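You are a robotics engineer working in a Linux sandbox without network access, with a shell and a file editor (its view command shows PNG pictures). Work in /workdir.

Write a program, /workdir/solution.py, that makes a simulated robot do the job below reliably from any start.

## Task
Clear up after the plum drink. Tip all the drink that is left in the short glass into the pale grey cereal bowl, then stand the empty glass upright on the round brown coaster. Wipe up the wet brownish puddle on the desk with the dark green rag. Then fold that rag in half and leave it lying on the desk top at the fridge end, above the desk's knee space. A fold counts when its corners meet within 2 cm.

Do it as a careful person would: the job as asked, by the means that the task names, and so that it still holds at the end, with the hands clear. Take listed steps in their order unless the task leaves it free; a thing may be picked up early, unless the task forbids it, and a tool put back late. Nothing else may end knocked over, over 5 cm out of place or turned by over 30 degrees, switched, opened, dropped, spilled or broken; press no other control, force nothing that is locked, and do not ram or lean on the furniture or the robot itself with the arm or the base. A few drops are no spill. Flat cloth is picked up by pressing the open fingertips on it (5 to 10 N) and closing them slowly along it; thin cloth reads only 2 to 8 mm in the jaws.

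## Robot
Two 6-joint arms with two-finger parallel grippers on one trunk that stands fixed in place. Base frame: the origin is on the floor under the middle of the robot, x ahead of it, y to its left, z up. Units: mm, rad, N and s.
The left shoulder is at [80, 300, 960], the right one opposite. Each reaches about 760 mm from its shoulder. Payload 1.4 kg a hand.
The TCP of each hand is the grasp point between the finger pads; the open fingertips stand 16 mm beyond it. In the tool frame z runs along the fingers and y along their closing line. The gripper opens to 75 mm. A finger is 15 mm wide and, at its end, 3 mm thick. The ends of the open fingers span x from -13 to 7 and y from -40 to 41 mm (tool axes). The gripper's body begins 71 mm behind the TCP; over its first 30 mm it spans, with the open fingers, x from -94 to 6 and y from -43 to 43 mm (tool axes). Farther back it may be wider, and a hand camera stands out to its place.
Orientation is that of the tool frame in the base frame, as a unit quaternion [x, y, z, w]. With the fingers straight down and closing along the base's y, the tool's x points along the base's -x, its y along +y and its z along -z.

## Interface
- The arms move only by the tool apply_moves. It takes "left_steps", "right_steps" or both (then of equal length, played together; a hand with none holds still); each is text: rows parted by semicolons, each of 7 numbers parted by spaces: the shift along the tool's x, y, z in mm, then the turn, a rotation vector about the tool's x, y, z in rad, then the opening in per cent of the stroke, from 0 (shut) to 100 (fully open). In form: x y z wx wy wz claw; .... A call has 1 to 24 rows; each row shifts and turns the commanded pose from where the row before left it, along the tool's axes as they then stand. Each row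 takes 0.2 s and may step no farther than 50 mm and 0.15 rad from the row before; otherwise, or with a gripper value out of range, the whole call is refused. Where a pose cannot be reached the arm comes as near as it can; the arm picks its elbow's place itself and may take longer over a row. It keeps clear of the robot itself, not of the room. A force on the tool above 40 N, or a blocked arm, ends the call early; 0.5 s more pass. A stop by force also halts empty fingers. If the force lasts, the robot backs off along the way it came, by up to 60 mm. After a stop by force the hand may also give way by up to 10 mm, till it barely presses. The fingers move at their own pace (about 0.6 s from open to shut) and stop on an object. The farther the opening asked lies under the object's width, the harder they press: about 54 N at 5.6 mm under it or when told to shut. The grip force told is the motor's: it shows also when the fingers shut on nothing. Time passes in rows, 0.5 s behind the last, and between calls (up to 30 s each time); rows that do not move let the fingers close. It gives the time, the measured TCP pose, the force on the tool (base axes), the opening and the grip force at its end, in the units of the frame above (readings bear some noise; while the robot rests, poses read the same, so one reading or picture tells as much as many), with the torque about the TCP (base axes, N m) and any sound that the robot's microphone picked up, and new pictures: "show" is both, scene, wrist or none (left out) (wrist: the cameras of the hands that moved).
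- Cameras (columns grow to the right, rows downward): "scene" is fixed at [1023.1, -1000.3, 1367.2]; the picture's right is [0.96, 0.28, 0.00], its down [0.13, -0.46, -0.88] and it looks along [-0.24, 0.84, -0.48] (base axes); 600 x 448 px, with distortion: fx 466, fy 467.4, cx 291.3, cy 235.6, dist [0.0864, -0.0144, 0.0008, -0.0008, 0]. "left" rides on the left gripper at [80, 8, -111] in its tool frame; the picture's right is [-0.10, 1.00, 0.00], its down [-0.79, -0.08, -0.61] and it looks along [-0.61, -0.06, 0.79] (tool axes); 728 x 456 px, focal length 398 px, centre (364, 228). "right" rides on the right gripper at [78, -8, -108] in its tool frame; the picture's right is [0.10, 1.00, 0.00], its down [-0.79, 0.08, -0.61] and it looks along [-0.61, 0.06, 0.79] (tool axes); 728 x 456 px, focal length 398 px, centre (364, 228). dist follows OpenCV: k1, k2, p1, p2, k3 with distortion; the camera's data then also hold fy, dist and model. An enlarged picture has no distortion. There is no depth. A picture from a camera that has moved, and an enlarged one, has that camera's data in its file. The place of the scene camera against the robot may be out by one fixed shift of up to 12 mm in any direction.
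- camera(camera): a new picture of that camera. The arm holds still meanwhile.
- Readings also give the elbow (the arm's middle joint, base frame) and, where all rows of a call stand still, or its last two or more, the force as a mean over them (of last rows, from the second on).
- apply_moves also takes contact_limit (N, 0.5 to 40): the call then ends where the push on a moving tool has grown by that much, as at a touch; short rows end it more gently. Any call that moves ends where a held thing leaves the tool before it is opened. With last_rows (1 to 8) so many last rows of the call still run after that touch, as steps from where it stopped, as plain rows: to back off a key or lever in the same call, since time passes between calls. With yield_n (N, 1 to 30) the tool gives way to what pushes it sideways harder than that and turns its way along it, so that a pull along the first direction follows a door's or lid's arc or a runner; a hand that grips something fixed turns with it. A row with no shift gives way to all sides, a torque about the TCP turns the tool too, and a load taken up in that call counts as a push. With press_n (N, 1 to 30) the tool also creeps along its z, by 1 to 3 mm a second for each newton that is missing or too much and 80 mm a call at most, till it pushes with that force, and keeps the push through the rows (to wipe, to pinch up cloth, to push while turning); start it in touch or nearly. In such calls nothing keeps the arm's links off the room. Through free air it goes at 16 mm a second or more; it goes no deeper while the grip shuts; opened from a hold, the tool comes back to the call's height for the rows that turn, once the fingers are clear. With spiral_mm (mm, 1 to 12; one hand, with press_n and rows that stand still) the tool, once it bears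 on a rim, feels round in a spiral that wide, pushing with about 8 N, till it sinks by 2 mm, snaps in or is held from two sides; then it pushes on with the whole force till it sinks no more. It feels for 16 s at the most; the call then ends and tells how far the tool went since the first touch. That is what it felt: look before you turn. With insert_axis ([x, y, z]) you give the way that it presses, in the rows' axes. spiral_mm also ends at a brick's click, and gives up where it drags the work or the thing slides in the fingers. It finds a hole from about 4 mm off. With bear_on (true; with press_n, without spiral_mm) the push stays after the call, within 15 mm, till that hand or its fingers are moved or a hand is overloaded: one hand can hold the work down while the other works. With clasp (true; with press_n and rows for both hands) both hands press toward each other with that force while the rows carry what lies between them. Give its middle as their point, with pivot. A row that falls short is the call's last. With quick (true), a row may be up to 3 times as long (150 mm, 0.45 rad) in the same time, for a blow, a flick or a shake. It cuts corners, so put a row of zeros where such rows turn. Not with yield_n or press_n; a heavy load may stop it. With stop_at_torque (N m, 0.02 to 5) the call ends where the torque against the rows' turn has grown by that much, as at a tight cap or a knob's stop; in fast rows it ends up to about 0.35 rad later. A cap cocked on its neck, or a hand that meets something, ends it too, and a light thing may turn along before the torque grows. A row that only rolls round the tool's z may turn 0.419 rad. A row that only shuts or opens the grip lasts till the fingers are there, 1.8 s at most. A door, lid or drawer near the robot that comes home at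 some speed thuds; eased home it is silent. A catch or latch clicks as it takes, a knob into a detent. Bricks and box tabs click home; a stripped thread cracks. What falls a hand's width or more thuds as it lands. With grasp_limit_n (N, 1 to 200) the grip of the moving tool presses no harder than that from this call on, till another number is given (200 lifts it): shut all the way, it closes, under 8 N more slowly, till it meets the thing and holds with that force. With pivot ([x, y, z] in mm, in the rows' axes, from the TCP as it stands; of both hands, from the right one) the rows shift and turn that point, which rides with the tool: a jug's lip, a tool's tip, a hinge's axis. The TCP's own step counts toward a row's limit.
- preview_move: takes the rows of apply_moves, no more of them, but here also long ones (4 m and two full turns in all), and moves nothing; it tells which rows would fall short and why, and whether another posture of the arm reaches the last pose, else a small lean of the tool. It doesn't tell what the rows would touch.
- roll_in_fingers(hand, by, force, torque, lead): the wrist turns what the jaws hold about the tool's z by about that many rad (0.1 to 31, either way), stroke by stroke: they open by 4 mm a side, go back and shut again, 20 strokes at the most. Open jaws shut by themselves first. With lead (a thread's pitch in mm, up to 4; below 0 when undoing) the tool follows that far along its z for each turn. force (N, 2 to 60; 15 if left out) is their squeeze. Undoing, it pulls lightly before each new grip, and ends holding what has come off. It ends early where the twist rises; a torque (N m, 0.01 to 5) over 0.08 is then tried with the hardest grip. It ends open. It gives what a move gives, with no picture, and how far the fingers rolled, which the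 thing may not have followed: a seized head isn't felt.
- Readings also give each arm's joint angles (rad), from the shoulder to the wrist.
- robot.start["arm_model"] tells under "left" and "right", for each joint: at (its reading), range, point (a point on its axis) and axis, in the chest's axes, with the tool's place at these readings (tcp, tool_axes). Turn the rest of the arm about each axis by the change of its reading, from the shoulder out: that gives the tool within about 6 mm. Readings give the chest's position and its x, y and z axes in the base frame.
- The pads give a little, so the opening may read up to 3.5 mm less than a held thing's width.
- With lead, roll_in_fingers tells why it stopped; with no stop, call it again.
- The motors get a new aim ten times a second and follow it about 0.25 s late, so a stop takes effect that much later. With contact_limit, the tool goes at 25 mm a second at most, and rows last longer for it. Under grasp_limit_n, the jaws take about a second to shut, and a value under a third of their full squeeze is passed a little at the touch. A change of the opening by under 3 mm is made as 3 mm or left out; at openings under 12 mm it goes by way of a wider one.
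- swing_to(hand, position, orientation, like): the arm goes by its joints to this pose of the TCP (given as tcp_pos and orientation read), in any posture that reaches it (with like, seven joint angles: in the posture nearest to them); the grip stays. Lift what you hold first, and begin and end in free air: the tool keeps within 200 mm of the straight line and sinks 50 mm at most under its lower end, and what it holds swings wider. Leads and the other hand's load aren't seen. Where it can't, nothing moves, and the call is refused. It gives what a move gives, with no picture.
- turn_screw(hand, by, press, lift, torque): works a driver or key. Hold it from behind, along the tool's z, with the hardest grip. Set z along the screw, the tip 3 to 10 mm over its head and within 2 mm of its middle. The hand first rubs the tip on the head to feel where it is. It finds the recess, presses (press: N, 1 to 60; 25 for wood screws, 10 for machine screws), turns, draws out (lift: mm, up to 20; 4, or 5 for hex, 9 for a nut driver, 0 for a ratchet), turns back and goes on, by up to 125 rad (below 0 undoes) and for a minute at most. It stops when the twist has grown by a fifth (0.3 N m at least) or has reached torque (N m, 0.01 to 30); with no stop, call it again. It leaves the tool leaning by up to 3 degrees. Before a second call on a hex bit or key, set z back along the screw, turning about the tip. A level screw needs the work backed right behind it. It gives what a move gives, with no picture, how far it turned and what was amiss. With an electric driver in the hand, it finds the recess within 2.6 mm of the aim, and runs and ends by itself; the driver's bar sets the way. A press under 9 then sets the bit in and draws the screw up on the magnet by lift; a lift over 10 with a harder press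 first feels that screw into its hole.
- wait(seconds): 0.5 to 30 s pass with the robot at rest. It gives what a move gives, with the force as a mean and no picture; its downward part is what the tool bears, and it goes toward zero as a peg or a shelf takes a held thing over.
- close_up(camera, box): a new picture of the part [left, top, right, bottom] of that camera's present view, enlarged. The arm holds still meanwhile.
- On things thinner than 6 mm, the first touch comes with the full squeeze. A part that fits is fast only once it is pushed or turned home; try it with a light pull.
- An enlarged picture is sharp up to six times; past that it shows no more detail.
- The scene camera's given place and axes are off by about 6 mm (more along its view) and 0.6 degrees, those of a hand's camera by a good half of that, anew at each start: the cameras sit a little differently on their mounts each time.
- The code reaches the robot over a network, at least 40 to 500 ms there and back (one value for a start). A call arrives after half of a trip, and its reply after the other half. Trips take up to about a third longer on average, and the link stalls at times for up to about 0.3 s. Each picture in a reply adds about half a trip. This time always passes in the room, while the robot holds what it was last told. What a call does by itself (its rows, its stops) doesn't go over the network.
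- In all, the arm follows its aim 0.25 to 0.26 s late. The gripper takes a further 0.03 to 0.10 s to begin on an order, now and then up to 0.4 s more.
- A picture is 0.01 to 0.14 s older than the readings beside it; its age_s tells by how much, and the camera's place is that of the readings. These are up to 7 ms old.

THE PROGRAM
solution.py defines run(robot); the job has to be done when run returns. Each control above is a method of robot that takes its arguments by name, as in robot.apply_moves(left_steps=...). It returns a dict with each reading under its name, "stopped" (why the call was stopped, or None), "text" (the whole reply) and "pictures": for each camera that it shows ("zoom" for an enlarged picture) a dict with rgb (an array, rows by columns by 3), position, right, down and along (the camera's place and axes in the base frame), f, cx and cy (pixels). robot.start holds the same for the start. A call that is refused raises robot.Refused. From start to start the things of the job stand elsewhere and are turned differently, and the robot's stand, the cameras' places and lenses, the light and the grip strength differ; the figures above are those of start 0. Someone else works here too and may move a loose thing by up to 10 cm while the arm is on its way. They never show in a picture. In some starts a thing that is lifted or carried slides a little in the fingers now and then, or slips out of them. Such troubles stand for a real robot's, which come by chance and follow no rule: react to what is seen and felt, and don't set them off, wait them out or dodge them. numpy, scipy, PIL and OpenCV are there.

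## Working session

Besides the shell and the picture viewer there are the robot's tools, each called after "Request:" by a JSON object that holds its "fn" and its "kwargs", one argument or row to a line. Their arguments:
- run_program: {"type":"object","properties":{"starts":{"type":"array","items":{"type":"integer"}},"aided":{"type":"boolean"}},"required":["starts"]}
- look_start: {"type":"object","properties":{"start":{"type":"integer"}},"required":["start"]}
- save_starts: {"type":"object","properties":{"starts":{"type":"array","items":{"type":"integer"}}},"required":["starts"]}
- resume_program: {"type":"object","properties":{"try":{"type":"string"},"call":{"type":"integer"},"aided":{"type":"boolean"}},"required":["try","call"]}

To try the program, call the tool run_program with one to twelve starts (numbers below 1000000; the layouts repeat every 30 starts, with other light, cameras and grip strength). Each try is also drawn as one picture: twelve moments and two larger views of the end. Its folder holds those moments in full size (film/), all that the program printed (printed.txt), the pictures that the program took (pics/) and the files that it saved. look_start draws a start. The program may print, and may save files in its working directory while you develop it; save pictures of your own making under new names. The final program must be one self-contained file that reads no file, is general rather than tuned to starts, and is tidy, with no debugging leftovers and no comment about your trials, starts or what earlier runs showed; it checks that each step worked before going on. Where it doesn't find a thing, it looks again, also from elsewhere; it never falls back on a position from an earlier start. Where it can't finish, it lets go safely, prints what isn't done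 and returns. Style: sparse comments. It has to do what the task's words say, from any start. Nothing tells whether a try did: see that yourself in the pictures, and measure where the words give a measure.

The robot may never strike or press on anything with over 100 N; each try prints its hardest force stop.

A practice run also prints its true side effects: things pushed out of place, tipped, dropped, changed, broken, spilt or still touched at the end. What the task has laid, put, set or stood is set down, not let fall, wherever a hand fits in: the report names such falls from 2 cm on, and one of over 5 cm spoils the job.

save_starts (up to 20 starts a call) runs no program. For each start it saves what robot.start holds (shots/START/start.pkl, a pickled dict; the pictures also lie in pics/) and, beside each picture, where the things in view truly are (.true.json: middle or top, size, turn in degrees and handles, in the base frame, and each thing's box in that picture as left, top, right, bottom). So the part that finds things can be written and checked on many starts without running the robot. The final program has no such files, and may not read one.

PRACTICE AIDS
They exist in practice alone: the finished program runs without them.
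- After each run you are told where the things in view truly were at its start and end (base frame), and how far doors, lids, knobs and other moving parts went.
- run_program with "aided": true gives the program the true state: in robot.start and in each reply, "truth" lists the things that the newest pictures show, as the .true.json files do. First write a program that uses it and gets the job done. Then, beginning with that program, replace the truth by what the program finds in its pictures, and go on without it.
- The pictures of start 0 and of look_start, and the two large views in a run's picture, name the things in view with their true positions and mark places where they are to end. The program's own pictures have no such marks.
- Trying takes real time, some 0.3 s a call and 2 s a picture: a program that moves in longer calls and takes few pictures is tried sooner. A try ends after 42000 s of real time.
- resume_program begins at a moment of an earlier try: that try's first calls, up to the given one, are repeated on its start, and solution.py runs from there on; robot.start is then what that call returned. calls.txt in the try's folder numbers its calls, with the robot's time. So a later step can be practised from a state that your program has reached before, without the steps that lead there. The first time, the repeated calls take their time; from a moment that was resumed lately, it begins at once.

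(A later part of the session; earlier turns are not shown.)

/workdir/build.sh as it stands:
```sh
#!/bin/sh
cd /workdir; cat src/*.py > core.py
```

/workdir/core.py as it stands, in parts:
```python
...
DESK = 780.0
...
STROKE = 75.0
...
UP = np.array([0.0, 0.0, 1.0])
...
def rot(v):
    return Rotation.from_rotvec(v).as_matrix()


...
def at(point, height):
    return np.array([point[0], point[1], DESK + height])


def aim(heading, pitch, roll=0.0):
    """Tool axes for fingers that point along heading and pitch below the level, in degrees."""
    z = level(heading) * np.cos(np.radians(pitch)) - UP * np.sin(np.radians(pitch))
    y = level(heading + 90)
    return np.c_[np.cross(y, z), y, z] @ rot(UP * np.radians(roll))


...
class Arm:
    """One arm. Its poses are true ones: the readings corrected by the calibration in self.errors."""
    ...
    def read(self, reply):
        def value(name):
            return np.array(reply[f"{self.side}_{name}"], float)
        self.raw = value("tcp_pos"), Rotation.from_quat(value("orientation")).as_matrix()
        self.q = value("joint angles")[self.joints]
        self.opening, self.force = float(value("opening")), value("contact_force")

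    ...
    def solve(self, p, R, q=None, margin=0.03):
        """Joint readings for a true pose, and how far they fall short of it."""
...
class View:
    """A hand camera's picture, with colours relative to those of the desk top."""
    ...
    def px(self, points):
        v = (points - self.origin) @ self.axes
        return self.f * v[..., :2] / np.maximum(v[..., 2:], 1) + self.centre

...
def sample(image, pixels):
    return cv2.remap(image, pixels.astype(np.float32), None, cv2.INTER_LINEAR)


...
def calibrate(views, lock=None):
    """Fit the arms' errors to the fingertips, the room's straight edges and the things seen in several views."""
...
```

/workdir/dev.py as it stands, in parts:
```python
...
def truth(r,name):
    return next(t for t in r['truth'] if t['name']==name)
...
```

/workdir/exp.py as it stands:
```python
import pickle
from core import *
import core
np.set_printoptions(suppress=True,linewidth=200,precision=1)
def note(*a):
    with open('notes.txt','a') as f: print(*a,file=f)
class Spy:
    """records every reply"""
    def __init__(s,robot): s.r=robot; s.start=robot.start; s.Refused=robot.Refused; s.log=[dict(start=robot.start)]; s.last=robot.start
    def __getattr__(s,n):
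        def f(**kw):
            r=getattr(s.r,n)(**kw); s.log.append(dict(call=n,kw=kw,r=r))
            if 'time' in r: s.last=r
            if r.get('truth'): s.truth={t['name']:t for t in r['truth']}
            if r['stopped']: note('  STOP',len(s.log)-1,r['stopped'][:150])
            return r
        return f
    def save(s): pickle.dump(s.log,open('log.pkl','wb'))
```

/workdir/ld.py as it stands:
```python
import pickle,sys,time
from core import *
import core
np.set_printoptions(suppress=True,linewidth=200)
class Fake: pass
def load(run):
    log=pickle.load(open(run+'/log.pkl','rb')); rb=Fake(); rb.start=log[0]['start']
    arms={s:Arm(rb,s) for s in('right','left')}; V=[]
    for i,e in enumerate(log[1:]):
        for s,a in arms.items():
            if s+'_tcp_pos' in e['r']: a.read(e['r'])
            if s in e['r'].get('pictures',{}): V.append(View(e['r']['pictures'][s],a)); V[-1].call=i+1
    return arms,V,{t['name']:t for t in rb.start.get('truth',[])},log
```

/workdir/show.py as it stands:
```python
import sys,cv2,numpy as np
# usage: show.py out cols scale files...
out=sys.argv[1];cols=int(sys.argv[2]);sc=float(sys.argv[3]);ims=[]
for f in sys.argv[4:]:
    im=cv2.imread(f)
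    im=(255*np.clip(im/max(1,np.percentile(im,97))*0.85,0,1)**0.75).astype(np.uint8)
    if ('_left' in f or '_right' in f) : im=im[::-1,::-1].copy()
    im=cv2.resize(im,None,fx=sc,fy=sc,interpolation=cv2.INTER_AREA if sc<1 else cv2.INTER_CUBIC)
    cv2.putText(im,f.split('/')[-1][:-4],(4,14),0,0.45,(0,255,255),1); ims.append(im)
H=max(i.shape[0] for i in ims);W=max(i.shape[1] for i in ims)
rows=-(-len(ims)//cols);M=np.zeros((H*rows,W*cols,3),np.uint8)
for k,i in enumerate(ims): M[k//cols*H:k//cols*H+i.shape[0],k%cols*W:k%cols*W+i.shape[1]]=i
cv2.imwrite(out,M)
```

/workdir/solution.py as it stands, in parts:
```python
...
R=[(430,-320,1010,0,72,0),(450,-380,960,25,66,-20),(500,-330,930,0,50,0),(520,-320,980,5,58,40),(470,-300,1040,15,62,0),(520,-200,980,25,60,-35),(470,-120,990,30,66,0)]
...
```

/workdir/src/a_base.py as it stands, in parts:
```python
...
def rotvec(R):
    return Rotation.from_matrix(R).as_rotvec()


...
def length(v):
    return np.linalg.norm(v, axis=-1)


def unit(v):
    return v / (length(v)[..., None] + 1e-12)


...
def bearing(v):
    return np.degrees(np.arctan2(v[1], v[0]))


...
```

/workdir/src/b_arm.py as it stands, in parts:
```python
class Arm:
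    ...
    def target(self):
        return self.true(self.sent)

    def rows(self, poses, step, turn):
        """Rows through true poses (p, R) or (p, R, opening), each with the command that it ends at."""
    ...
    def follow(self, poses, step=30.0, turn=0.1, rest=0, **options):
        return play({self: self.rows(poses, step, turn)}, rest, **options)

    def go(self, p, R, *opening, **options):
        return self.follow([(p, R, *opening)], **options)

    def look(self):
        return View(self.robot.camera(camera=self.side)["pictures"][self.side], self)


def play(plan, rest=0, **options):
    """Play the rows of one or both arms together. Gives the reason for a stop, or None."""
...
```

```bash
cd /workdir && cat > t13.py <<'E'
from ld import *
np.set_printoptions(precision=2)
for s in (1,5,9,13,16):
    log=pickle.load(open(f'runs/007_start{s}/log.pkl','rb')); rb=Fake(); rb.start=log[0]['start']
    for side in ('right',):
        a=Arm(rb,side); p,R=a.raw; qc=a.q.copy(); print(s,side)
        for e in log[1:]:
            if e['call']!='apply_moves': continue
            lastdir=np.zeros(6); q0=qc.copy()
            for row in e['kw'][side+'_steps'].split(';'):
                r=np.array(row.split(),float); p=p+R@r[:3]; R=R@rot(r[3:6])
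                if np.abs(r[:6]).max()>0:
                    qn=a.solve(p,R,qc,0)[0]; lastdir=qn-qc; qc=qn
            a.read(e['r'])
            qr=a.solve(*a.raw,a.q,0)[0]
            if np.abs(lastdir).max()>0: print('  dir',np.degrees(lastdir).round(1),' read-cmd',np.degrees(qr-qc),'xyz',(a.raw[0]-p).round(1), 'F',a.force)
E
python3 t13.py; python3 - <<'E'
import pickle
log=pickle.load(open('/workdir/runs/007_start1/log.pkl','rb'))
print(log[1]['r']['text'])
for t in log[0]['start']['truth']: print(t)
E
```

```text
1 right
  dir [-0.9 -1.8 -4.4  1.8 -0.5 -0.6]  read-cmd [ 0.45  0.56  0.5  -0.1   0.3   0.4 ] xyz [-0.8  2.4 -5.8] F [-0.1  0.5 -2.3]
  dir [-1.7  0.6  1.2 -1.2 -2.4 -8.9]  read-cmd [ 0.3  -0.41 -0.83  0.69  0.53  0.43] xyz [0.6 0.6 6.4] F [0.8 0.7 1.6]
  dir [ 1.4  0.2  1.7 -4.2  2.9  7.1]  read-cmd [ 0.02  0.31 -0.69  1.01 -0.17 -0.29] xyz [-0.4  0.5  0. ] F [ 1.3 -0.7  0.2]
  dir [-0.6  1.8 -4.8  4.7 -1.1  6.5]  read-cmd [ 0.33 -0.45  0.25 -0.02  0.38 -0.14] xyz [-1.   1.6  1.7] F [-5.4  0.5 -3. ]
  dir [ 1.1 -0.7 -1.4  2.8  0.2 -6.1]  read-cmd [-0.19  0.69  0.46 -0.46 -0.11  0.49] xyz [ 1.3 -0.7 -6.7] F [ 0.  -0.2 -1.4]
  dir [ 2.2  1.9 -0.  -2.   0.2 -5.4]  read-cmd [ 0.1  -0.35 -0.22  0.8  -0.03  0.67] xyz [-3.   0.6  2.6] F [-2.5 -0.6 -1.1]
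  dir [ 1.7  0.7 -1.8  2.2  0.1  7.6]  read-cmd [-0.03 -0.48  0.28 -0.08 -0.15 -0.21] xyz [-0.9 -0.3  2.1] F [-2.9 -2.6 -1.2]
5 right
  dir [-0.9 -1.8 -4.4  1.8 -0.5 -0.7]  read-cmd [ 0.16  0.44  0.53 -0.13  0.32  0.1 ] xyz [-1.   0.2 -5.2] F [ 0.3  1.4 -1.7]
  dir [-1.7  0.6  1.2 -1.2 -2.4 -8.9]  read-cmd [ 0.15 -0.57 -0.22  0.36  0.14  0.33] xyz [-0.6  0.9  4.5] F [0.  0.7 1.9]
  dir [ 1.4  0.2  1.7 -4.2  2.9  7.1]  read-cmd [ 0.22  0.32 -0.5   0.27  0.18 -0.08] xyz [1.4 1.  0.2] F [ 3.3 -1.1  0.8]
  dir [-0.6  1.8 -4.8  4.7 -1.1  6.5]  read-cmd [ 0.41 -0.81  0.74 -0.46  0.76 -0.34] xyz [-1.4  1.1  1.9] F [-4.5  1.1 -1.6]
  dir [ 1.1 -0.7 -1.4  2.8  0.2 -6.1]  read-cmd [-0.15  0.64 -0.05 -0.04  0.1   0.37] xyz [ 1.1 -1.1 -4.1] F [ 0.1 -0.7 -2.6]
  dir [ 2.2  1.9 -0.  -2.   0.2 -5.3]  read-cmd [ 0.14 -0.59 -0.3   0.43 -0.19  0.3 ] xyz [-1.3  1.6  5.6] F [-1.5 -1.  -0.4]
  dir [ 1.7  0.7 -1.8  2.2  0.1  7.6]  read-cmd [-0.05 -0.51  0.79 -0.55 -0.07 -0.39] xyz [-0.5 -0.7  0.1] F [-4.3 -3.1 -1.9]
9 right
  dir [-0.8 -1.8 -4.4  1.8 -0.4 -0.7]  read-cmd [-0.23  0.67  0.74 -0.67  0.02  0.11] xyz [ 0.6 -1.5 -7.4] F [ 1.1  0.4 -0.6]
  dir [-1.7  0.6  1.2 -1.2 -2.4 -8.9]  read-cmd [ 0.21 -0.67 -0.14  0.19  0.2   0.52] xyz [-0.3  1.2  4.9] F [-0.1  0.3  2.1]
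  dir [ 1.4  0.2  1.7 -4.2  2.9  7.1]  read-cmd [-0.25  0.32 -0.3   0.26 -0.49 -0.43] xyz [ 0.3 -0.9 -1. ] F [ 3.3 -0.5  1.1]
  dir [-0.6  1.8 -4.8  4.7 -1.1  6.5]  read-cmd [ 0.3  -0.68  0.63 -0.44  0.24 -0.29] xyz [-1.   1.7  1.9] F [-3.7  0.8 -1.5]
  dir [ 1.1 -0.7 -1.4  2.8  0.2 -6.1]  read-cmd [ 0.    0.52  0.83 -0.47  0.17  0.86] xyz [-0.1  0.2 -7.6] F [-0.1 -0.7 -2. ]
  dir [ 2.2  1.9 -0.  -2.   0.2 -5.4]  read-cmd [-0.05 -0.49 -0.09  0.2  -0.05  0.5 ] xyz [-0.9 -0.2  4. ] F [-0.8  0.6  1. ]
  dir [ 1.7  0.7 -1.8  2.2  0.1  7.6]  read-cmd [-0.24 -0.17 -0.23  0.25 -0.28 -0.5 ] xyz [ 0.4 -1.4  2.3] F [-0.7 -0.9 -0.9]
13 right
  dir [-0.7 -1.8 -4.5  1.8 -0.4 -0.7]  read-cmd [ 0.33  0.71  0.21 -0.07  0.31  0.62] xyz [ 0.2  1.7 -5.3] F [-0.3  1.5 -1.7]
  dir [-1.7  0.6  1.2 -1.2 -2.4 -8.9]  read-cmd [ 0.22 -0.34 -0.86  0.76  0.59  0.47] xyz [ 0.3 -0.1  6. ] F [ 1.7 -0.5  2.4]
  dir [ 1.4  0.2  1.7 -4.2  2.9  7.1]  read-cmd [-0.18  0.56 -0.66  0.46 -0.28 -0.32] xyz [ 1.2 -0.9 -1. ] F [ 2.9 -1.   0.7]
  dir [-0.6  1.8 -4.8  4.7 -1.1  6.5]  read-cmd [ 0.21 -0.59  0.27 -0.16  0.4  -0.06] xyz [-0.6  0.6  2.9] F [-5.4  1.5 -1.3]
  dir [ 1.1 -0.7 -1.3  2.8  0.2 -6.1]  read-cmd [-0.05  0.9   0.2  -0.35  0.19  0.56] xyz [ 1.9 -0.5 -6.9] F [ 0.8  0.6 -1.3]
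  dir [ 2.2  1.9 -0.  -2.   0.2 -5.4]  read-cmd [ 0.32 -0.77 -0.07 -0.03  0.06  0.54] xyz [-0.8  2.7  6.4] F [0.6 0.5 1.8]
  dir [ 1.7  0.7 -1.8  2.2  0.1  7.6]  read-cmd [-0.08 -0.46  0.16  0.01 -0.15 -0.15] xyz [-0.7 -0.6  2.5] F [-4.6 -2.5 -1.8]
16 right
  dir [-0.8 -1.8 -4.4  1.7 -0.4 -0.7]  read-cmd [-0.18  0.47  0.71 -0.45  0.22 -0.11] xyz [-0.4 -1.9 -6.1] F [ 0.1  0.9 -1.7]
  dir [-1.7  0.6  1.2 -1.2 -2.4 -8.9]  read-cmd [ 0.14 -0.43 -0.46  0.44  0.38  0.28] xyz [0.  0.  4.8] F [-1.1  1.   1.3]
  dir [ 1.4  0.2  1.7 -4.2  2.9  7.1]  read-cmd [-0.53  0.34 -0.22  0.39 -0.76 -0.63] xyz [-0.7 -2.3 -1.9] F [ 3.2 -1.2 -0.1]
  dir [-0.6  1.8 -4.8  4.7 -1.1  6.5]  read-cmd [ 0.06 -0.79  0.8  -0.57  0.24 -0.55] xyz [-1.4 -0.4  1.8] F [-4.7  1.7 -1.8]
  dir [ 1.1 -0.7 -1.4  2.8  0.2 -6.1]  read-cmd [-0.14  0.56  0.49 -0.37 -0.01  0.39] xyz [ 0.7 -0.7 -6.1] F [-1.5 -0.1 -2.7]
  dir [ 2.2  1.9 -0.  -2.   0.2 -5.3]  read-cmd [-0.28 -0.56 -0.19  0.42 -0.27  0.32] xyz [-1.  -1.6  4.8] F [-3.1 -0.1  0.6]
  dir [ 1.7  0.7 -1.8  2.2  0.1  7.6]  read-cmd [-0.15 -0.39  0.   -0.03 -0.41 -0.28] xyz [ 0.  -0.2  3. ] F [-4.6 -2.5 -1.7]
time: 2.5
left_tcp_pos: [420.7, 252.3, 1007.2]
left_orientation: [0.083, 0.985, -0.014, 0.149]
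left_contact_force: [1.7, -0.3, -0.9]
left_mean force: [1.59, 0.05, -0.84]
left_wrist_torque: [-0.02, 0.02, 0.04]
left_opening: 74.9
left_grasp_force: 0.0
left_joint angles: [0.131, 0.25, 0.0, 1.428, 1.166, 1.557, -0.035]
left_elbow: [144.1, 288.8, 1216.1]
right_tcp_pos: [429.2, -317.6, 1004.2]
right_orientation: [0.0, 0.989, -0.001, 0.148]
right_contact_force: [-0.1, 0.5, -2.3]
right_mean force: [-0.38, 0.84, -2.49]
right_wrist_torque: [0.01, -0.04, -0.04]
right_opening: 74.9
right_grasp_force: 0.0
right_joint angles: [-0.047, 0.274, 0.0, 1.407, 1.164, 1.559, -0.045]
right_elbow: [150.9, -304.1, 1214.0]
left joints allow a turn about the tool's z of: [2.094, -2.094]
right joints allow a turn about the tool's z of: [2.094, -2.094]
chest position: [-0.1, 0.1, 960.0]
chest axes: [[1.0, 0.0, 0.0], [0.0, 1.0, 0.0], [0.0, 0.0, 1.0]]
{'name': 'short glass', 'centre': [720.0, -245.0, 816.0], 'size': [71.0, 71.0, 72.0], 'yaw': -60.0, 'tilt': 0, 'foot_top_z': [780.0, 852.0]}
{'name': 'cereal bowl', 'centre': [753.0, -79.0, 814.0], 'size': [150.0, 148.0, 68.0], 'yaw': 91.0, 'tilt': 0, 'foot_top_z': [780.0, 848.0]}
{'name': 'coaster', 'centre': [552.0, -328.0, 783.0], 'size': [100.0, 100.0, 6.0], 'yaw': -77.0, 'tilt': 0, 'foot_top_z': [780.0, 786.0]}
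{'name': 'green rag', 'centre': [553.0, 209.0, 787.0], 'corners': [[658.0, 140.0, 784.0], [625.0, 303.0, 783.0], [446.0, 281.0, 783.0], [481.0, 112.0, 791.0]], 'top_z': 793.0, 'own_corners': [[446.0, 281.0, 783.0], [449.0, 266.0, 790.0], [626.0, 300.0, 790.0], [625.0, 303.0, 783.0]], 'lies_open': 0.53}
{'name': 'desk top fridge end', 'top': [790.0, -90.0, 780.0], 'size': [740.0, 660.0], 'yaw': -90.0}
{'name': 'wide desk drawer', 'centre': [652.0, -76.0, 670.0], 'handles': [[430.0, -76.0, 698.0]], 'moves': 'slides', 'axis': [-1.0, 0.0, 0.0], 'now': 0.0, 'shut_open': [0.0, 340.0]}
```

```bash
cd /workdir && mkdir -p cal && cat > t14.py <<'E'
from ld import *
import sys
NM={'glass':'short glass','bowl':'cereal bowl','coaster':'coaster'}
for s in map(int,sys.argv[1:]):
    arms,V,T,log=load(f'runs/007_start{s}'); core.TIPW=3
    views={a:[v for v in V if v.arm is a] for a in arms.values()}
    marks,sh,tips,flat=calibrate(views,{k:np.array(T[n]['centre']) for k,n in NM.items()})
    st={k:v for k,v in log[0]['start'].items() if k!='pictures'}
    pickle.dump(dict(errors={k:a.errors for k,a in arms.items()},start=st,puddle=marks['puddle'][:2]+sh.reshape(-1,2)[list(marks).index('puddle')]),open(f'cal/{s}.pkl','wb'))
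E
(python3 t14.py 1 5 9 10 &  python3 t14.py 13 16 25 38; wait)
python3 - <<'E'
import re
s=open('/workdir/src/b_arm.py').read()
s=s.replace('''    def look(self):''','''    def settle(self, p, R, within=1.5, tries=3):
        """Make up for what friction and load leave between the command and the hand."""
        for _ in range(tries):
            here, axes = self.pose
            if length(p - here) < within and length(rotvec(R @ axes.T)) < 0.012 * within:
                break
            self.sent = self.raw
            self.go(p, R, step=10, rest=1)

    def look(self):''')
open('/workdir/src/b_arm.py','w').write(s)
s=open('/workdir/exp.py').read()
s+='''
import glob
def setup(robot,n=None):
    """arms with stored calibration"""
    for f in glob.glob('/workdir/cal/*.pkl'):
        c=pickle.load(open(f,'rb'))
        if (n is None and c['start']['left_tcp_pos']==robot.start['left_tcp_pos']) or f.endswith(f'/{n}.pkl'): break
    else: raise SystemExit('no cal')
    st=dict(robot.start); st.setdefault('arm_model',c['start']['arm_model'])
    robot=Spy(robot); robot.start=st; robot.log[0]['start']=st
    robot.truth={t['name']:t for t in (st.get('truth') or c['start']['truth'])}
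    r,l=Arm(robot,'right'),Arm(robot,'left'); r.errors=c['errors']['right']; l.errors=c['errors']['left']
    robot.log[0]['errors']=c['errors']; robot.cal=c
    return robot,r,l
def P(*a): return np.array(a,float)
def st(tag,a):
    p,R=a.pose; tips=p+np.array([[6,-a.opening/2,16],[6,a.opening/2,16]])@R.T
    note(tag,'call',len(a.robot.log)-1,'t',a.robot.last.get('time'),'p',p,'cmd-p',a.target[0]-p,'tipz',tips[:,2]-DESK,'F',a.force,'open',a.opening,'grip',a.robot.last.get(a.side+'_grasp_force'))
def rag(robot,tag=''):
    r=robot.camera(camera='scene'); t=robot.truth.get('green rag')
    if t: note('   RAG',tag,'call',len(robot.log)-1,np.array(t['own_corners']).astype(int).tolist(),'open',t['lies_open'],'top',t['top_z'],'outline',np.array(t['corners']).astype(int)[:,:2].tolist())
'''
open('/workdir/exp.py','w').write(s)
E
./build.sh
cat > solution.py <<'E'
import sys; sys.path.insert(0,'/workdir')
from exp import *
def run(robot):
    robot,r,l=setup(robot)
    try: main(robot,r,l)
    finally: robot.save()
def main(robot,r,l):
    note('puddle',robot.cal['puddle'])
    R=aim(-20,60)
    play({r:r.rows([(P(440,-150,960),aim(55,60))],35,.13),l:l.rows([(P(500,190,900),R),(P(545,175,840),R)],35,.13)},rest=2)
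    l.settle(P(545,175,820),R); st('above',l)
    r.look()
    s=l.follow([],rest=12,press_n=6,insert_axis=list(R.T@-UP)); st('pressed',l); note(robot.last['text'][-400:])
    r.look(); rag(robot)
    p=l.target[0]
    for k in range(4):
        p=p+P(0,-45,0)
        l.go(p,R,step=8,press_n=6,insert_axis=list(R.T@-UP)); st('slid',l); r.look(); rag(robot)
    for k in range(2):
        p=p+P(0,90,0)
        l.go(p,R,step=8,press_n=6,insert_axis=list(R.T@-UP)); st('back',l); r.look(); rag(robot)
    l.go(p+P(0,0,80),R); st('up',l); r.look(); rag(robot)
E
```

```text
(no output)
```

Request:
{"fn": "run_program", "kwargs": {
  "starts": [1],
  "aided": true
}}

```text
start 1: the program ran to its end; ended at 32 s after 29 calls; force stops 0; side effects: rag is still touched; picture: runs/008_start1/film.png
truly, at the start (base frame, mm): short glass middle [720.0, -245.0, 816.0], turned -60.0 degrees; cereal bowl middle [753.0, -79.0, 814.0], turned 91.0 degrees; coaster middle [552.0, -328.0, 783.0], turned -77.0 degrees; green rag middle [553.0, 209.0, 787.0], its own corners [[446.0, 281.0, 783.0], [449.0, 266.0, 790.0], [626.0, 300.0, 790.0], [625.0, 303.0, 783.0]], 53% lying open; desk top fridge end top [790.0, -90.0, 780.0], turned -90.0 degrees; wide desk drawer middle [652.0, -76.0, 670.0], slid to 0.0 (shut 0.0, open 340.0)
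truly, at the end (base frame, mm): short glass middle [720.0, -245.0, 816.0], turned -60.0 degrees; cereal bowl middle [753.0, -79.0, 814.0], turned 91.0 degrees; coaster middle [552.0, -328.0, 783.0], turned -77.0 degrees; green rag middle [556.0, 193.0, 787.0], its own corners [[443.0, 247.0, 783.0], [449.0, 233.0, 790.0], [618.0, 292.0, 790.0], [617.0, 294.0, 783.0]], 51% lying open; desk top fridge end top [790.0, -90.0, 780.0], turned -90.0 degrees; wide desk drawer middle [652.0, -76.0, 670.0], slid to 0.0 (shut 0.0, open 340.0); chair seat middle [549.0, -18.0, 461.0], turned to 0.0 degrees (shut 0.0, open 360.0)
truly, parts that move: wide desk drawer slides from 0 (shut) to 340 (open) mm: 0 at the start, 0 to 0 on the way, 0 at the end; chair seat turns from 0 (shut) to 360 (open) degrees: 0 at the start, 0 to 0 on the way, 0 at the end
```

```bash
cd /workdir && cat runs/008_start1/notes.txt; python3 show.py v/a.png 3 0.7 runs/008_start1/pics/0[0-9][1-9]_right.png runs/008_start1/pics/0[1-9]0_right.png
```

```text
puddle [550.7  21.6]
above call 4 t 6.7 p [543.1 175.1 816.3] cmd-p [ 2.1 -0.3  3.7] tipz [19.5 19.3] F [-0.4  0.9  1.2] open 74.9 grip 0.1
pressed call 6 t 10.2 p [550.  172.7 806.4] cmd-p [-3.9  1.8 13.6] tipz [9.5 9.6] F [-3.6  0.3  6.9] open 74.9 grip 0.1
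.0]
right_mean force: [2.34, 0.42, -0.42]
right_wrist_torque: [-0.05, 0.01, -0.07]
right_opening: 74.9
right_grasp_force: 0.2
right_joint angles: [0.328, 0.271, 0.0, 1.637, 0.817, 1.311, -0.579]
right_elbow: [145.9, -271.1, 1214.0]
left joints allow a turn about the tool's z of: [1.92, -2.094]
chest position: [-0.2, 0.1, 960.0]
chest axes: [[1.0, 0.0, 0.0002], [0.0, 1.0, 0.0], [-0.0002, 0.0, 1.0]]
   RAG  call 8 [[452, 276, 783], [455, 261, 790], [630, 299, 790], [629, 302, 783]] open 0.53 top 793.0 outline [[664, 140], [629, 302], [452, 276], [490, 109]]
slid call 9 t 12.9 p [559.9 132.8 806.6] cmd-p [-12.8  -3.8  13.3] tipz [ 9.2 10.5] F [-5.6  4.5  5.9] open 74.9 grip 0.0
   RAG  call 11 [[462, 238, 783], [466, 223, 790], [640, 263, 790], [639, 265, 783]] open 0.53 top 792.0 outline [[676, 104], [639, 265], [462, 238], [503, 71]]
slid call 12 t 15.7 p [567.5  89.2 806.2] cmd-p [-20.4  -5.3  13.6] tipz [ 9.  10.2] F [-4.8  4.4  6. ] open 74.9 grip 0.1
   RAG  call 14 [[470, 195, 783], [474, 180, 790], [647, 220, 790], [647, 223, 783]] open 0.53 top 792.0 outline [[685, 61], [647, 223], [470, 195], [511, 28]]
slid call 15 t 18.3 p [571.4  46.4 806.3] cmd-p [-24.5  -7.6  13.5] tipz [ 8.9 10.6] F [-4.3  6.5  6.4] open 74.9 grip 0.0
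   RAG  call 17 [[475, 153, 783], [478, 138, 790], [651, 179, 790], [650, 181, 783]] open 0.52 top 792.0 outline [[689, 20], [650, 181], [475, 153], [515, -6]]
slid call 18 t 21.0 p [573.2   1.2 806.2] cmd-p [-26.2  -7.6  13.5] tipz [ 9.1 10.3] F [-6.3  7.5  6.8] open 74.9 grip 0.2
   RAG  call 20 [[476, 108, 783], [480, 93, 790], [652, 134, 790], [651, 137, 783]] open 0.52 top 792.0 outline [[691, -24], [651, 137], [476, 108], [516, -48]]
back call 21 t 24.8 p [580.8  41.3 805.3] cmd-p [-31.5  42.7  15.5] tipz [11.3  7.4] F [ 2.7 -6.1  6.1] open 74.9 grip 0.0
   RAG  call 23 [[486, 133, 783], [489, 118, 790], [665, 157, 790], [664, 160, 783]] open 0.52 top 793.0 outline [[695, -3], [664, 160], [486, 133], [525, -33]]
back call 24 t 28.7 p [597.5 129.6 802.5] cmd-p [-47.4  45.   18.5] tipz [7.9 5.8] F [ 2.5 -4.2  9. ] open 74.9 grip 0.1
   RAG  call 26 [[506, 219, 783], [509, 204, 790], [684, 242, 790], [684, 245, 783]] open 0.51 top 793.0 outline [[713, 82], [684, 245], [506, 219], [545, 52]]
up call 27 t 30.8 p [544.9 166.7 814.2] cmd-p [ 6.9  4.9 86.1] tipz [17.8 16.8] F [-2.9 -0.1 -1.9] open 74.9 grip 0.1
   RAG  call 29 [[443, 247, 783], [449, 233, 790], [618, 292, 790], [617, 294, 783]] open 0.51 top 798.0 outline [[663, 135], [617, 294], [443, 247], [504, 86]]
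```

View /workdir/v/a.png

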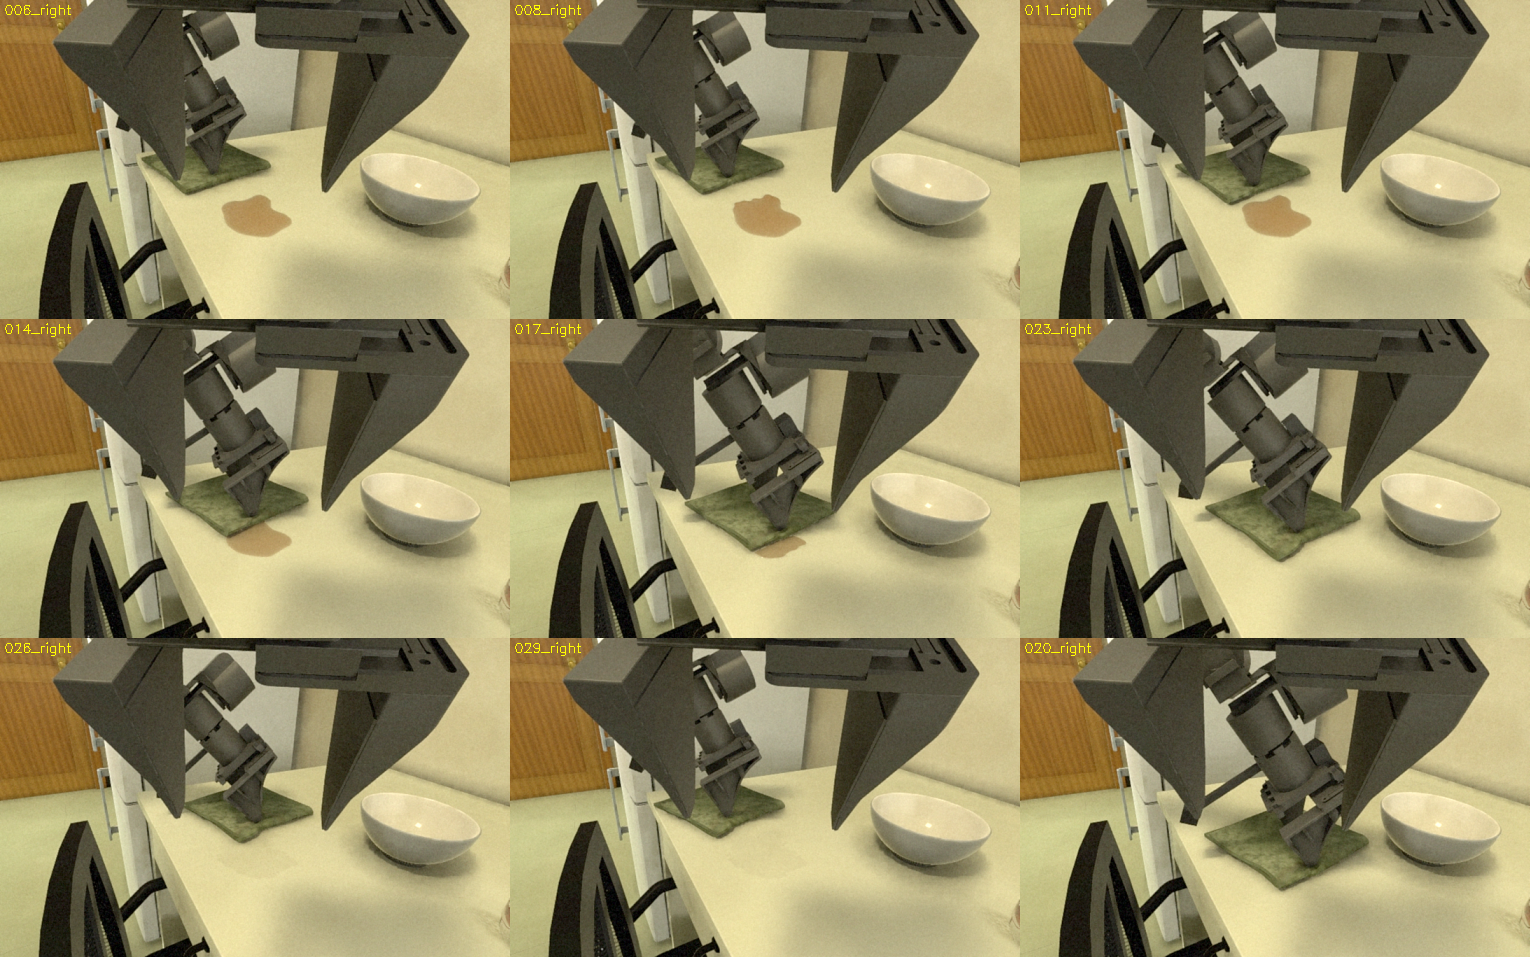

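```bash
cd /workdir && cat >> ld.py <<'E'
def load2(run):
    log=pickle.load(open(run+'/log.pkl','rb')); rb=Fake(); rb.start=log[0]['start']
    arms={s:Arm(rb,s) for s in('right','left')}; V=[]
    for s,a in arms.items(): a.errors=log[0]['errors'][s]
    T={}
    for i,e in enumerate(log[1:]):
        T=dict(T,**{t['name']:t for t in e['r'].get('truth') or []})
        for s,a in arms.items():
            if s+'_tcp_pos' in e['r']: a.read(e['r'])
            if s in e['r'].get('pictures',{}): V.append(View(e['r']['pictures'][s],a)); V[-1].call=i+1; V[-1].T=T
    return arms,V,log
def top(view,img,x0=420,x1=760,y0=-120,y1=340,z=0,s=1.5):
    """top view: up = +x, left = +y"""
    xs=np.arange(x1,x0,-1/s); ys=np.arange(y1,y0,-1/s)
    G=np.dstack([np.repeat(xs[:,None],len(ys),1),np.repeat(ys[None],len(xs),0),np.full((len(xs),len(ys)),DESK+z)])
    return sample(img,view.px(G))
def nice(im): return (255*np.clip(im/max(1,np.percentile(im,97))*0.85,0,1)**0.75).astype(np.uint8)[...,::-1].copy()
def sheet(ims,cols,out='v/a.png'):
    H=max(i.shape[0] for i in ims);W=max(i.shape[1] for i in ims)
    M=np.zeros((H*-(-len(ims)//cols),W*cols,3),np.uint8)
    for k,i in enumerate(ims): M[k//cols*H:k//cols*H+i.shape[0],k%cols*W:k%cols*W+i.shape[1]]=i if i.ndim==3 else i[...,None]
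    cv2.imwrite(out,M)
E
cat > t15.py <<'E'
from ld import *
arms,V,log=load2('runs/008_start1')
ims=[]
for v in (V[0],V[-2],V[-1]):
    k=dict(x0=460,x1=640,y0=-70,y1=110,s=2.5)
    ims+= [nice(top(v,v.rgb,**k)),np.clip(128+top(v,cv2.GaussianBlur(v.red,(0,0),1.5),**k)*3000,0,255).astype(np.uint8),np.clip(128+(top(v,cv2.GaussianBlur(v.light,(0,0),1),**k)-1)*1000,0,255).astype(np.uint8)]
    print(v.call,[round(float(top(v,c,530,570,0,40).mean()),4) for c in (v.red,v.blue,v.light)],[round(float(top(v,c,530,570,-90,-50).mean()),4) for c in (v.red,v.blue,v.light)])
sheet(ims,3)
E
python3 t15.py; cat runs/008_start1/calls.txt | head -12
```

```text
5 [0.2183, -0.2511, 0.5932] [-0.0101, 0.0, 0.893]
25 [0.0041, -0.0275, 0.9438] [-0.0092, -0.0007, 0.8837]
28 [0.0013, -0.0201, 0.9684] [-0.0096, 0.0017, 0.8881]
1 2.9 s apply_moves
2 4.4 s apply_moves
3 5.6 s apply_moves
4 6.7 s apply_moves
5 6.9 s camera
6 10.2 s apply_moves
7 10.4 s camera
8 10.9 s camera
9 12.9 s apply_moves
10 13.1 s camera
11 13.5 s camera
12 15.7 s apply_moves
```

View /workdir/v/a.png

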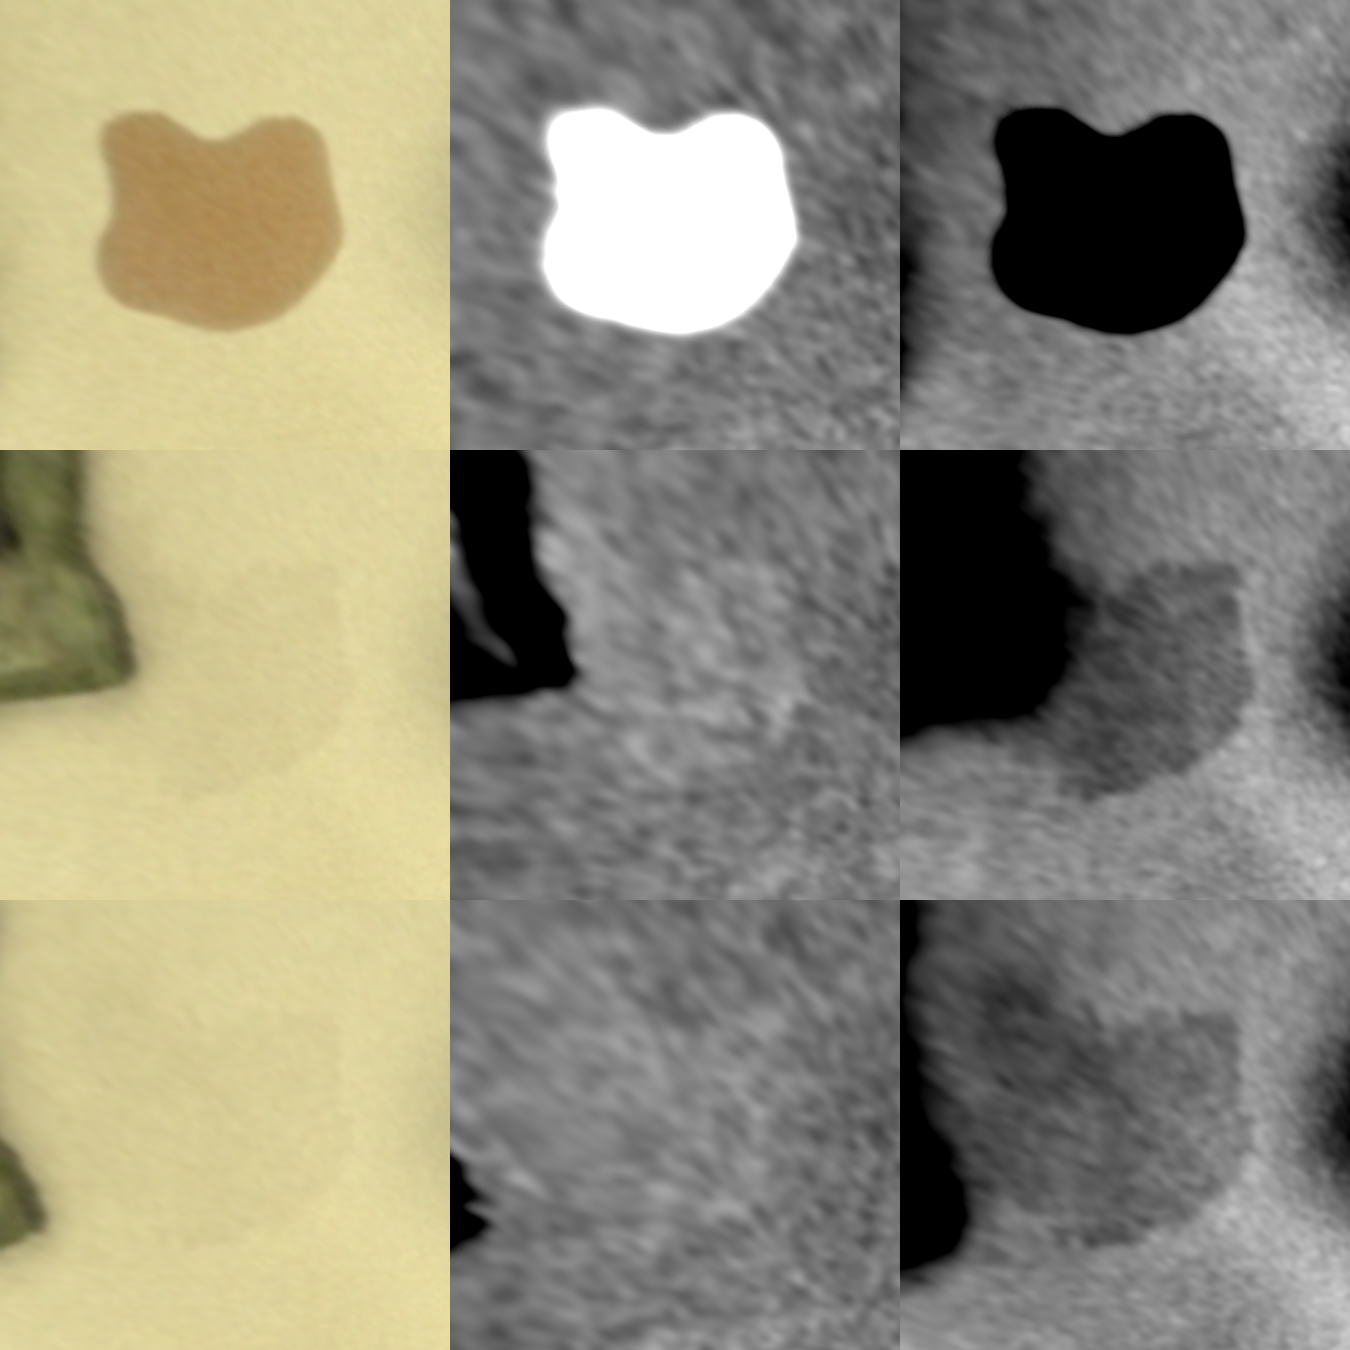

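```bash
cd /workdir && cat > solution.py <<'E'
import sys; sys.path.insert(0,'/workdir')
from exp import *
def run(robot):
    robot,r,l=setup(robot)
    try: main(robot,r,l)
    finally: robot.save()
def main(robot,r,l):
    C=np.array(robot.truth['green rag']['own_corners'])
    key=tuple(robot.truth['short glass']['centre'][:2])
    # opening, inboard, heading offset, press
    op,inb,hd,F={(720,-245):(40,35,0,2),(788,-341):(40,35,0,6),(806,-302):(40,20,-90,2),(751,-376):(70,50,0,2)}[key]
    e=unit(C[2]-C[1]); n=np.cross(UP,e); mid=(C[1]+C[2])/2
    g=at(mid-n*inb,0); R=aim(bearing(e)+hd,85 if hd==0 else 90)
    play({r:r.rows([(P(440,-100,930),aim(65,50))],35,.13),l:l.rows([(at(g,110),R,op),(at(g,55),R,op)],35,.13)},rest=2)
    l.settle(at(g,36),R); st('above',l)
    l.follow([],rest=10,press_n=F); st('pressed',l); r.look()
    rows=[(f"0 0 0 0 0 0 {c/STROKE*100:.2f}",l.sent,c) for c in np.linspace(op,0,11)[1:]]
    play({l:rows},rest=2,press_n=F); st('shut',l); r.look(); l.look(); rag(robot)
    l.sent=l.raw
    l.go(at(g,70),R,step=10); st('up',l); r.look(); rag(robot)
    l.go(at(g-n*30,130),R,step=10); st('up',l); r.look(); rag(robot)
E
```

```text
(no output)
```

Request:
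{"fn": "run_program", "kwargs": {
  "starts": [1,25,38,5],
  "aided": true
}}

```text
start 1: the program ran to its end; ended at 20 s after 16 calls; force stops 0; side effects: rag is still touched; rag was laid on the spill, not wiped over it; picture: runs/009_start1/film.png
truly, at the start (base frame, mm): short glass middle [720.0, -245.0, 816.0], turned -60.0 degrees; cereal bowl middle [753.0, -79.0, 814.0], turned 91.0 degrees; coaster middle [552.0, -328.0, 783.0], turned -77.0 degrees; green rag middle [553.0, 209.0, 787.0], its own corners [[446.0, 281.0, 783.0], [449.0, 266.0, 790.0], [626.0, 300.0, 790.0], [625.0, 303.0, 783.0]], 53% lying open; desk top fridge end top [790.0, -90.0, 780.0], turned -90.0 degrees; wide desk drawer middle [652.0, -76.0, 670.0], slid to 0.0 (shut 0.0, open 340.0)
truly, at the end (base frame, mm): short glass middle [720.0, -245.0, 816.0], turned -60.0 degrees; cereal bowl middle [753.0, -79.0, 814.0], turned 91.0 degrees; coaster middle [552.0, -328.0, 783.0], turned -77.0 degrees; green rag middle [566.0, 211.0, 803.0], its own corners [[520.0, 249.0, 783.0], [491.0, 244.0, 791.0], [631.0, 253.0, 796.0], [633.0, 245.0, 783.0]], 27% lying open; desk top fridge end top [790.0, -90.0, 780.0], turned -90.0 degrees; wide desk drawer middle [652.0, -76.0, 670.0], slid to 0.0 (shut 0.0, open 340.0)
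truly, parts that move: wide desk drawer slides from 0 (shut) to 340 (open) mm: 0 at the start, 0 to 0 on the way, 0 at the end; chair seat turns from 0 (shut) to 360 (open) degrees: 0 at the start, 0 to 0 on the way, 0 at the end

start 25: the program ran to its end; ended at 23 s after 16 calls; force stops 0; side effects: rag is still touched; rag was laid on the spill, not wiped over it; picture: runs/009_start25/film.png
truly, at the start (base frame, mm): short glass middle [788.0, -341.0, 816.0], turned -50.0 degrees; cereal bowl middle [682.0, -147.0, 814.0], turned -125.0 degrees; coaster middle [549.0, -369.0, 783.0], turned -68.0 degrees; green rag middle [553.0, 209.0, 787.0], its own corners [[446.0, 281.0, 783.0], [449.0, 266.0, 790.0], [626.0, 300.0, 790.0], [625.0, 303.0, 783.0]], 53% lying open; desk top fridge end top [790.0, -90.0, 780.0], turned -90.0 degrees; wide desk drawer middle [652.0, -76.0, 670.0], slid to 0.0 (shut 0.0, open 340.0)
truly, at the end (base frame, mm): short glass middle [788.0, -341.0, 816.0], turned -50.0 degrees; cereal bowl middle [682.0, -147.0, 814.0], turned -125.0 degrees; coaster middle [549.0, -369.0, 783.0], turned -68.0 degrees; green rag middle [562.0, 207.0, 817.0], its own corners [[516.0, 253.0, 783.0], [506.0, 249.0, 801.0], [609.0, 280.0, 829.0], [615.0, 274.0, 809.0]], 33% lying open; desk top fridge end top [790.0, -90.0, 780.0], turned -90.0 degrees; wide desk drawer middle [652.0, -76.0, 670.0], slid to 0.0 (shut 0.0, open 340.0)
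truly, parts that move: wide desk drawer slides from 0 (shut) to 340 (open) mm: 0 at the start, 0 to 0 on the way, 0 at the end; chair seat turns from 0 (shut) to 360 (open) degrees: 0 at the start, 0 to 0 on the way, 0 at the end

start 38: the program ran to its end; ended at 25 s after 16 calls; force stops 0; side effects: rag is still touched; rag was laid on the spill, not wiped over it; picture: runs/009_start38/film.png
truly, at the start (base frame, mm): short glass middle [806.0, -302.0, 816.0], turned 132.0 degrees; cereal bowl middle [800.0, -113.0, 814.0], turned 151.0 degrees; coaster middle [560.0, -284.0, 783.0], turned 13.0 degrees; green rag middle [553.0, 209.0, 787.0], its own corners [[446.0, 281.0, 783.0], [449.0, 266.0, 790.0], [626.0, 300.0, 790.0], [625.0, 303.0, 783.0]], 53% lying open; wide desk drawer middle [652.0, -76.0, 670.0], slid to 0.0 (shut 0.0, open 340.0)
truly, at the end (base frame, mm): short glass middle [806.0, -302.0, 816.0], turned 132.0 degrees; cereal bowl middle [800.0, -113.0, 814.0], turned 151.0 degrees; coaster middle [560.0, -284.0, 783.0], turned 13.0 degrees; green rag middle [557.0, 206.0, 818.0], its own corners [[526.0, 278.0, 784.0], [526.0, 249.0, 792.0], [561.0, 273.0, 802.0], [548.0, 260.0, 784.0]], 28% lying open; wide desk drawer middle [652.0, -76.0, 670.0], slid to 0.0 (shut 0.0, open 340.0)
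truly, parts that move: wide desk drawer slides from 0 (shut) to 340 (open) mm: 0 at the start, 0 to 0 on the way, 0 at the end; chair seat turns from 0 (shut) to 360 (open) degrees: 0 at the start, 0 to 0 on the way, 0 at the end

start 5: the program ran to its end; ended at 19 s after 16 calls; force stops 0; side effects: rag is still touched; rag was laid on the spill, not wiped over it; picture: runs/009_start5/film.png
truly, at the start (base frame, mm): short glass middle [751.0, -376.0, 816.0], turned 174.0 degrees; cereal bowl middle [723.0, -160.0, 814.0], turned -1.0 degrees; coaster middle [513.0, -287.0, 783.0], turned 13.0 degrees; green rag middle [553.0, 159.0, 787.0], its own corners [[446.0, 231.0, 783.0], [449.0, 216.0, 790.0], [626.0, 250.0, 790.0], [625.0, 253.0, 783.0]], 53% lying open; desk top fridge end top [790.0, -140.0, 780.0], turned -90.0 degrees; wide desk drawer middle [652.0, -126.0, 670.0], slid to 0.0 (shut 0.0, open 340.0)
truly, at the end (base frame, mm): short glass middle [751.0, -376.0, 816.0], turned 174.0 degrees; cereal bowl middle [723.0, -160.0, 814.0], turned -1.0 degrees; coaster middle [513.0, -287.0, 783.0], turned 13.0 degrees; green rag middle [550.0, 163.0, 800.0], its own corners [[478.0, 222.0, 783.0], [467.0, 210.0, 794.0], [616.0, 223.0, 795.0], [621.0, 207.0, 783.0]], 30% lying open; desk top fridge end top [790.0, -140.0, 780.0], turned -90.0 degrees; wide desk drawer middle [652.0, -126.0, 670.0], slid to 0.0 (shut 0.0, open 340.0); chair seat middle [549.0, -68.0, 461.0], turned to 0.0 degrees (shut 0.0, open 360.0)
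truly, parts that move: wide desk drawer slides from 0 (shut) to 340 (open) mm: 0 at the start, 0 to 0 on the way, 0 at the end; chair seat turns from 0 (shut) to 360 (open) degrees: 0 at the start, 0 to 0 on the way, 0 at the end
```

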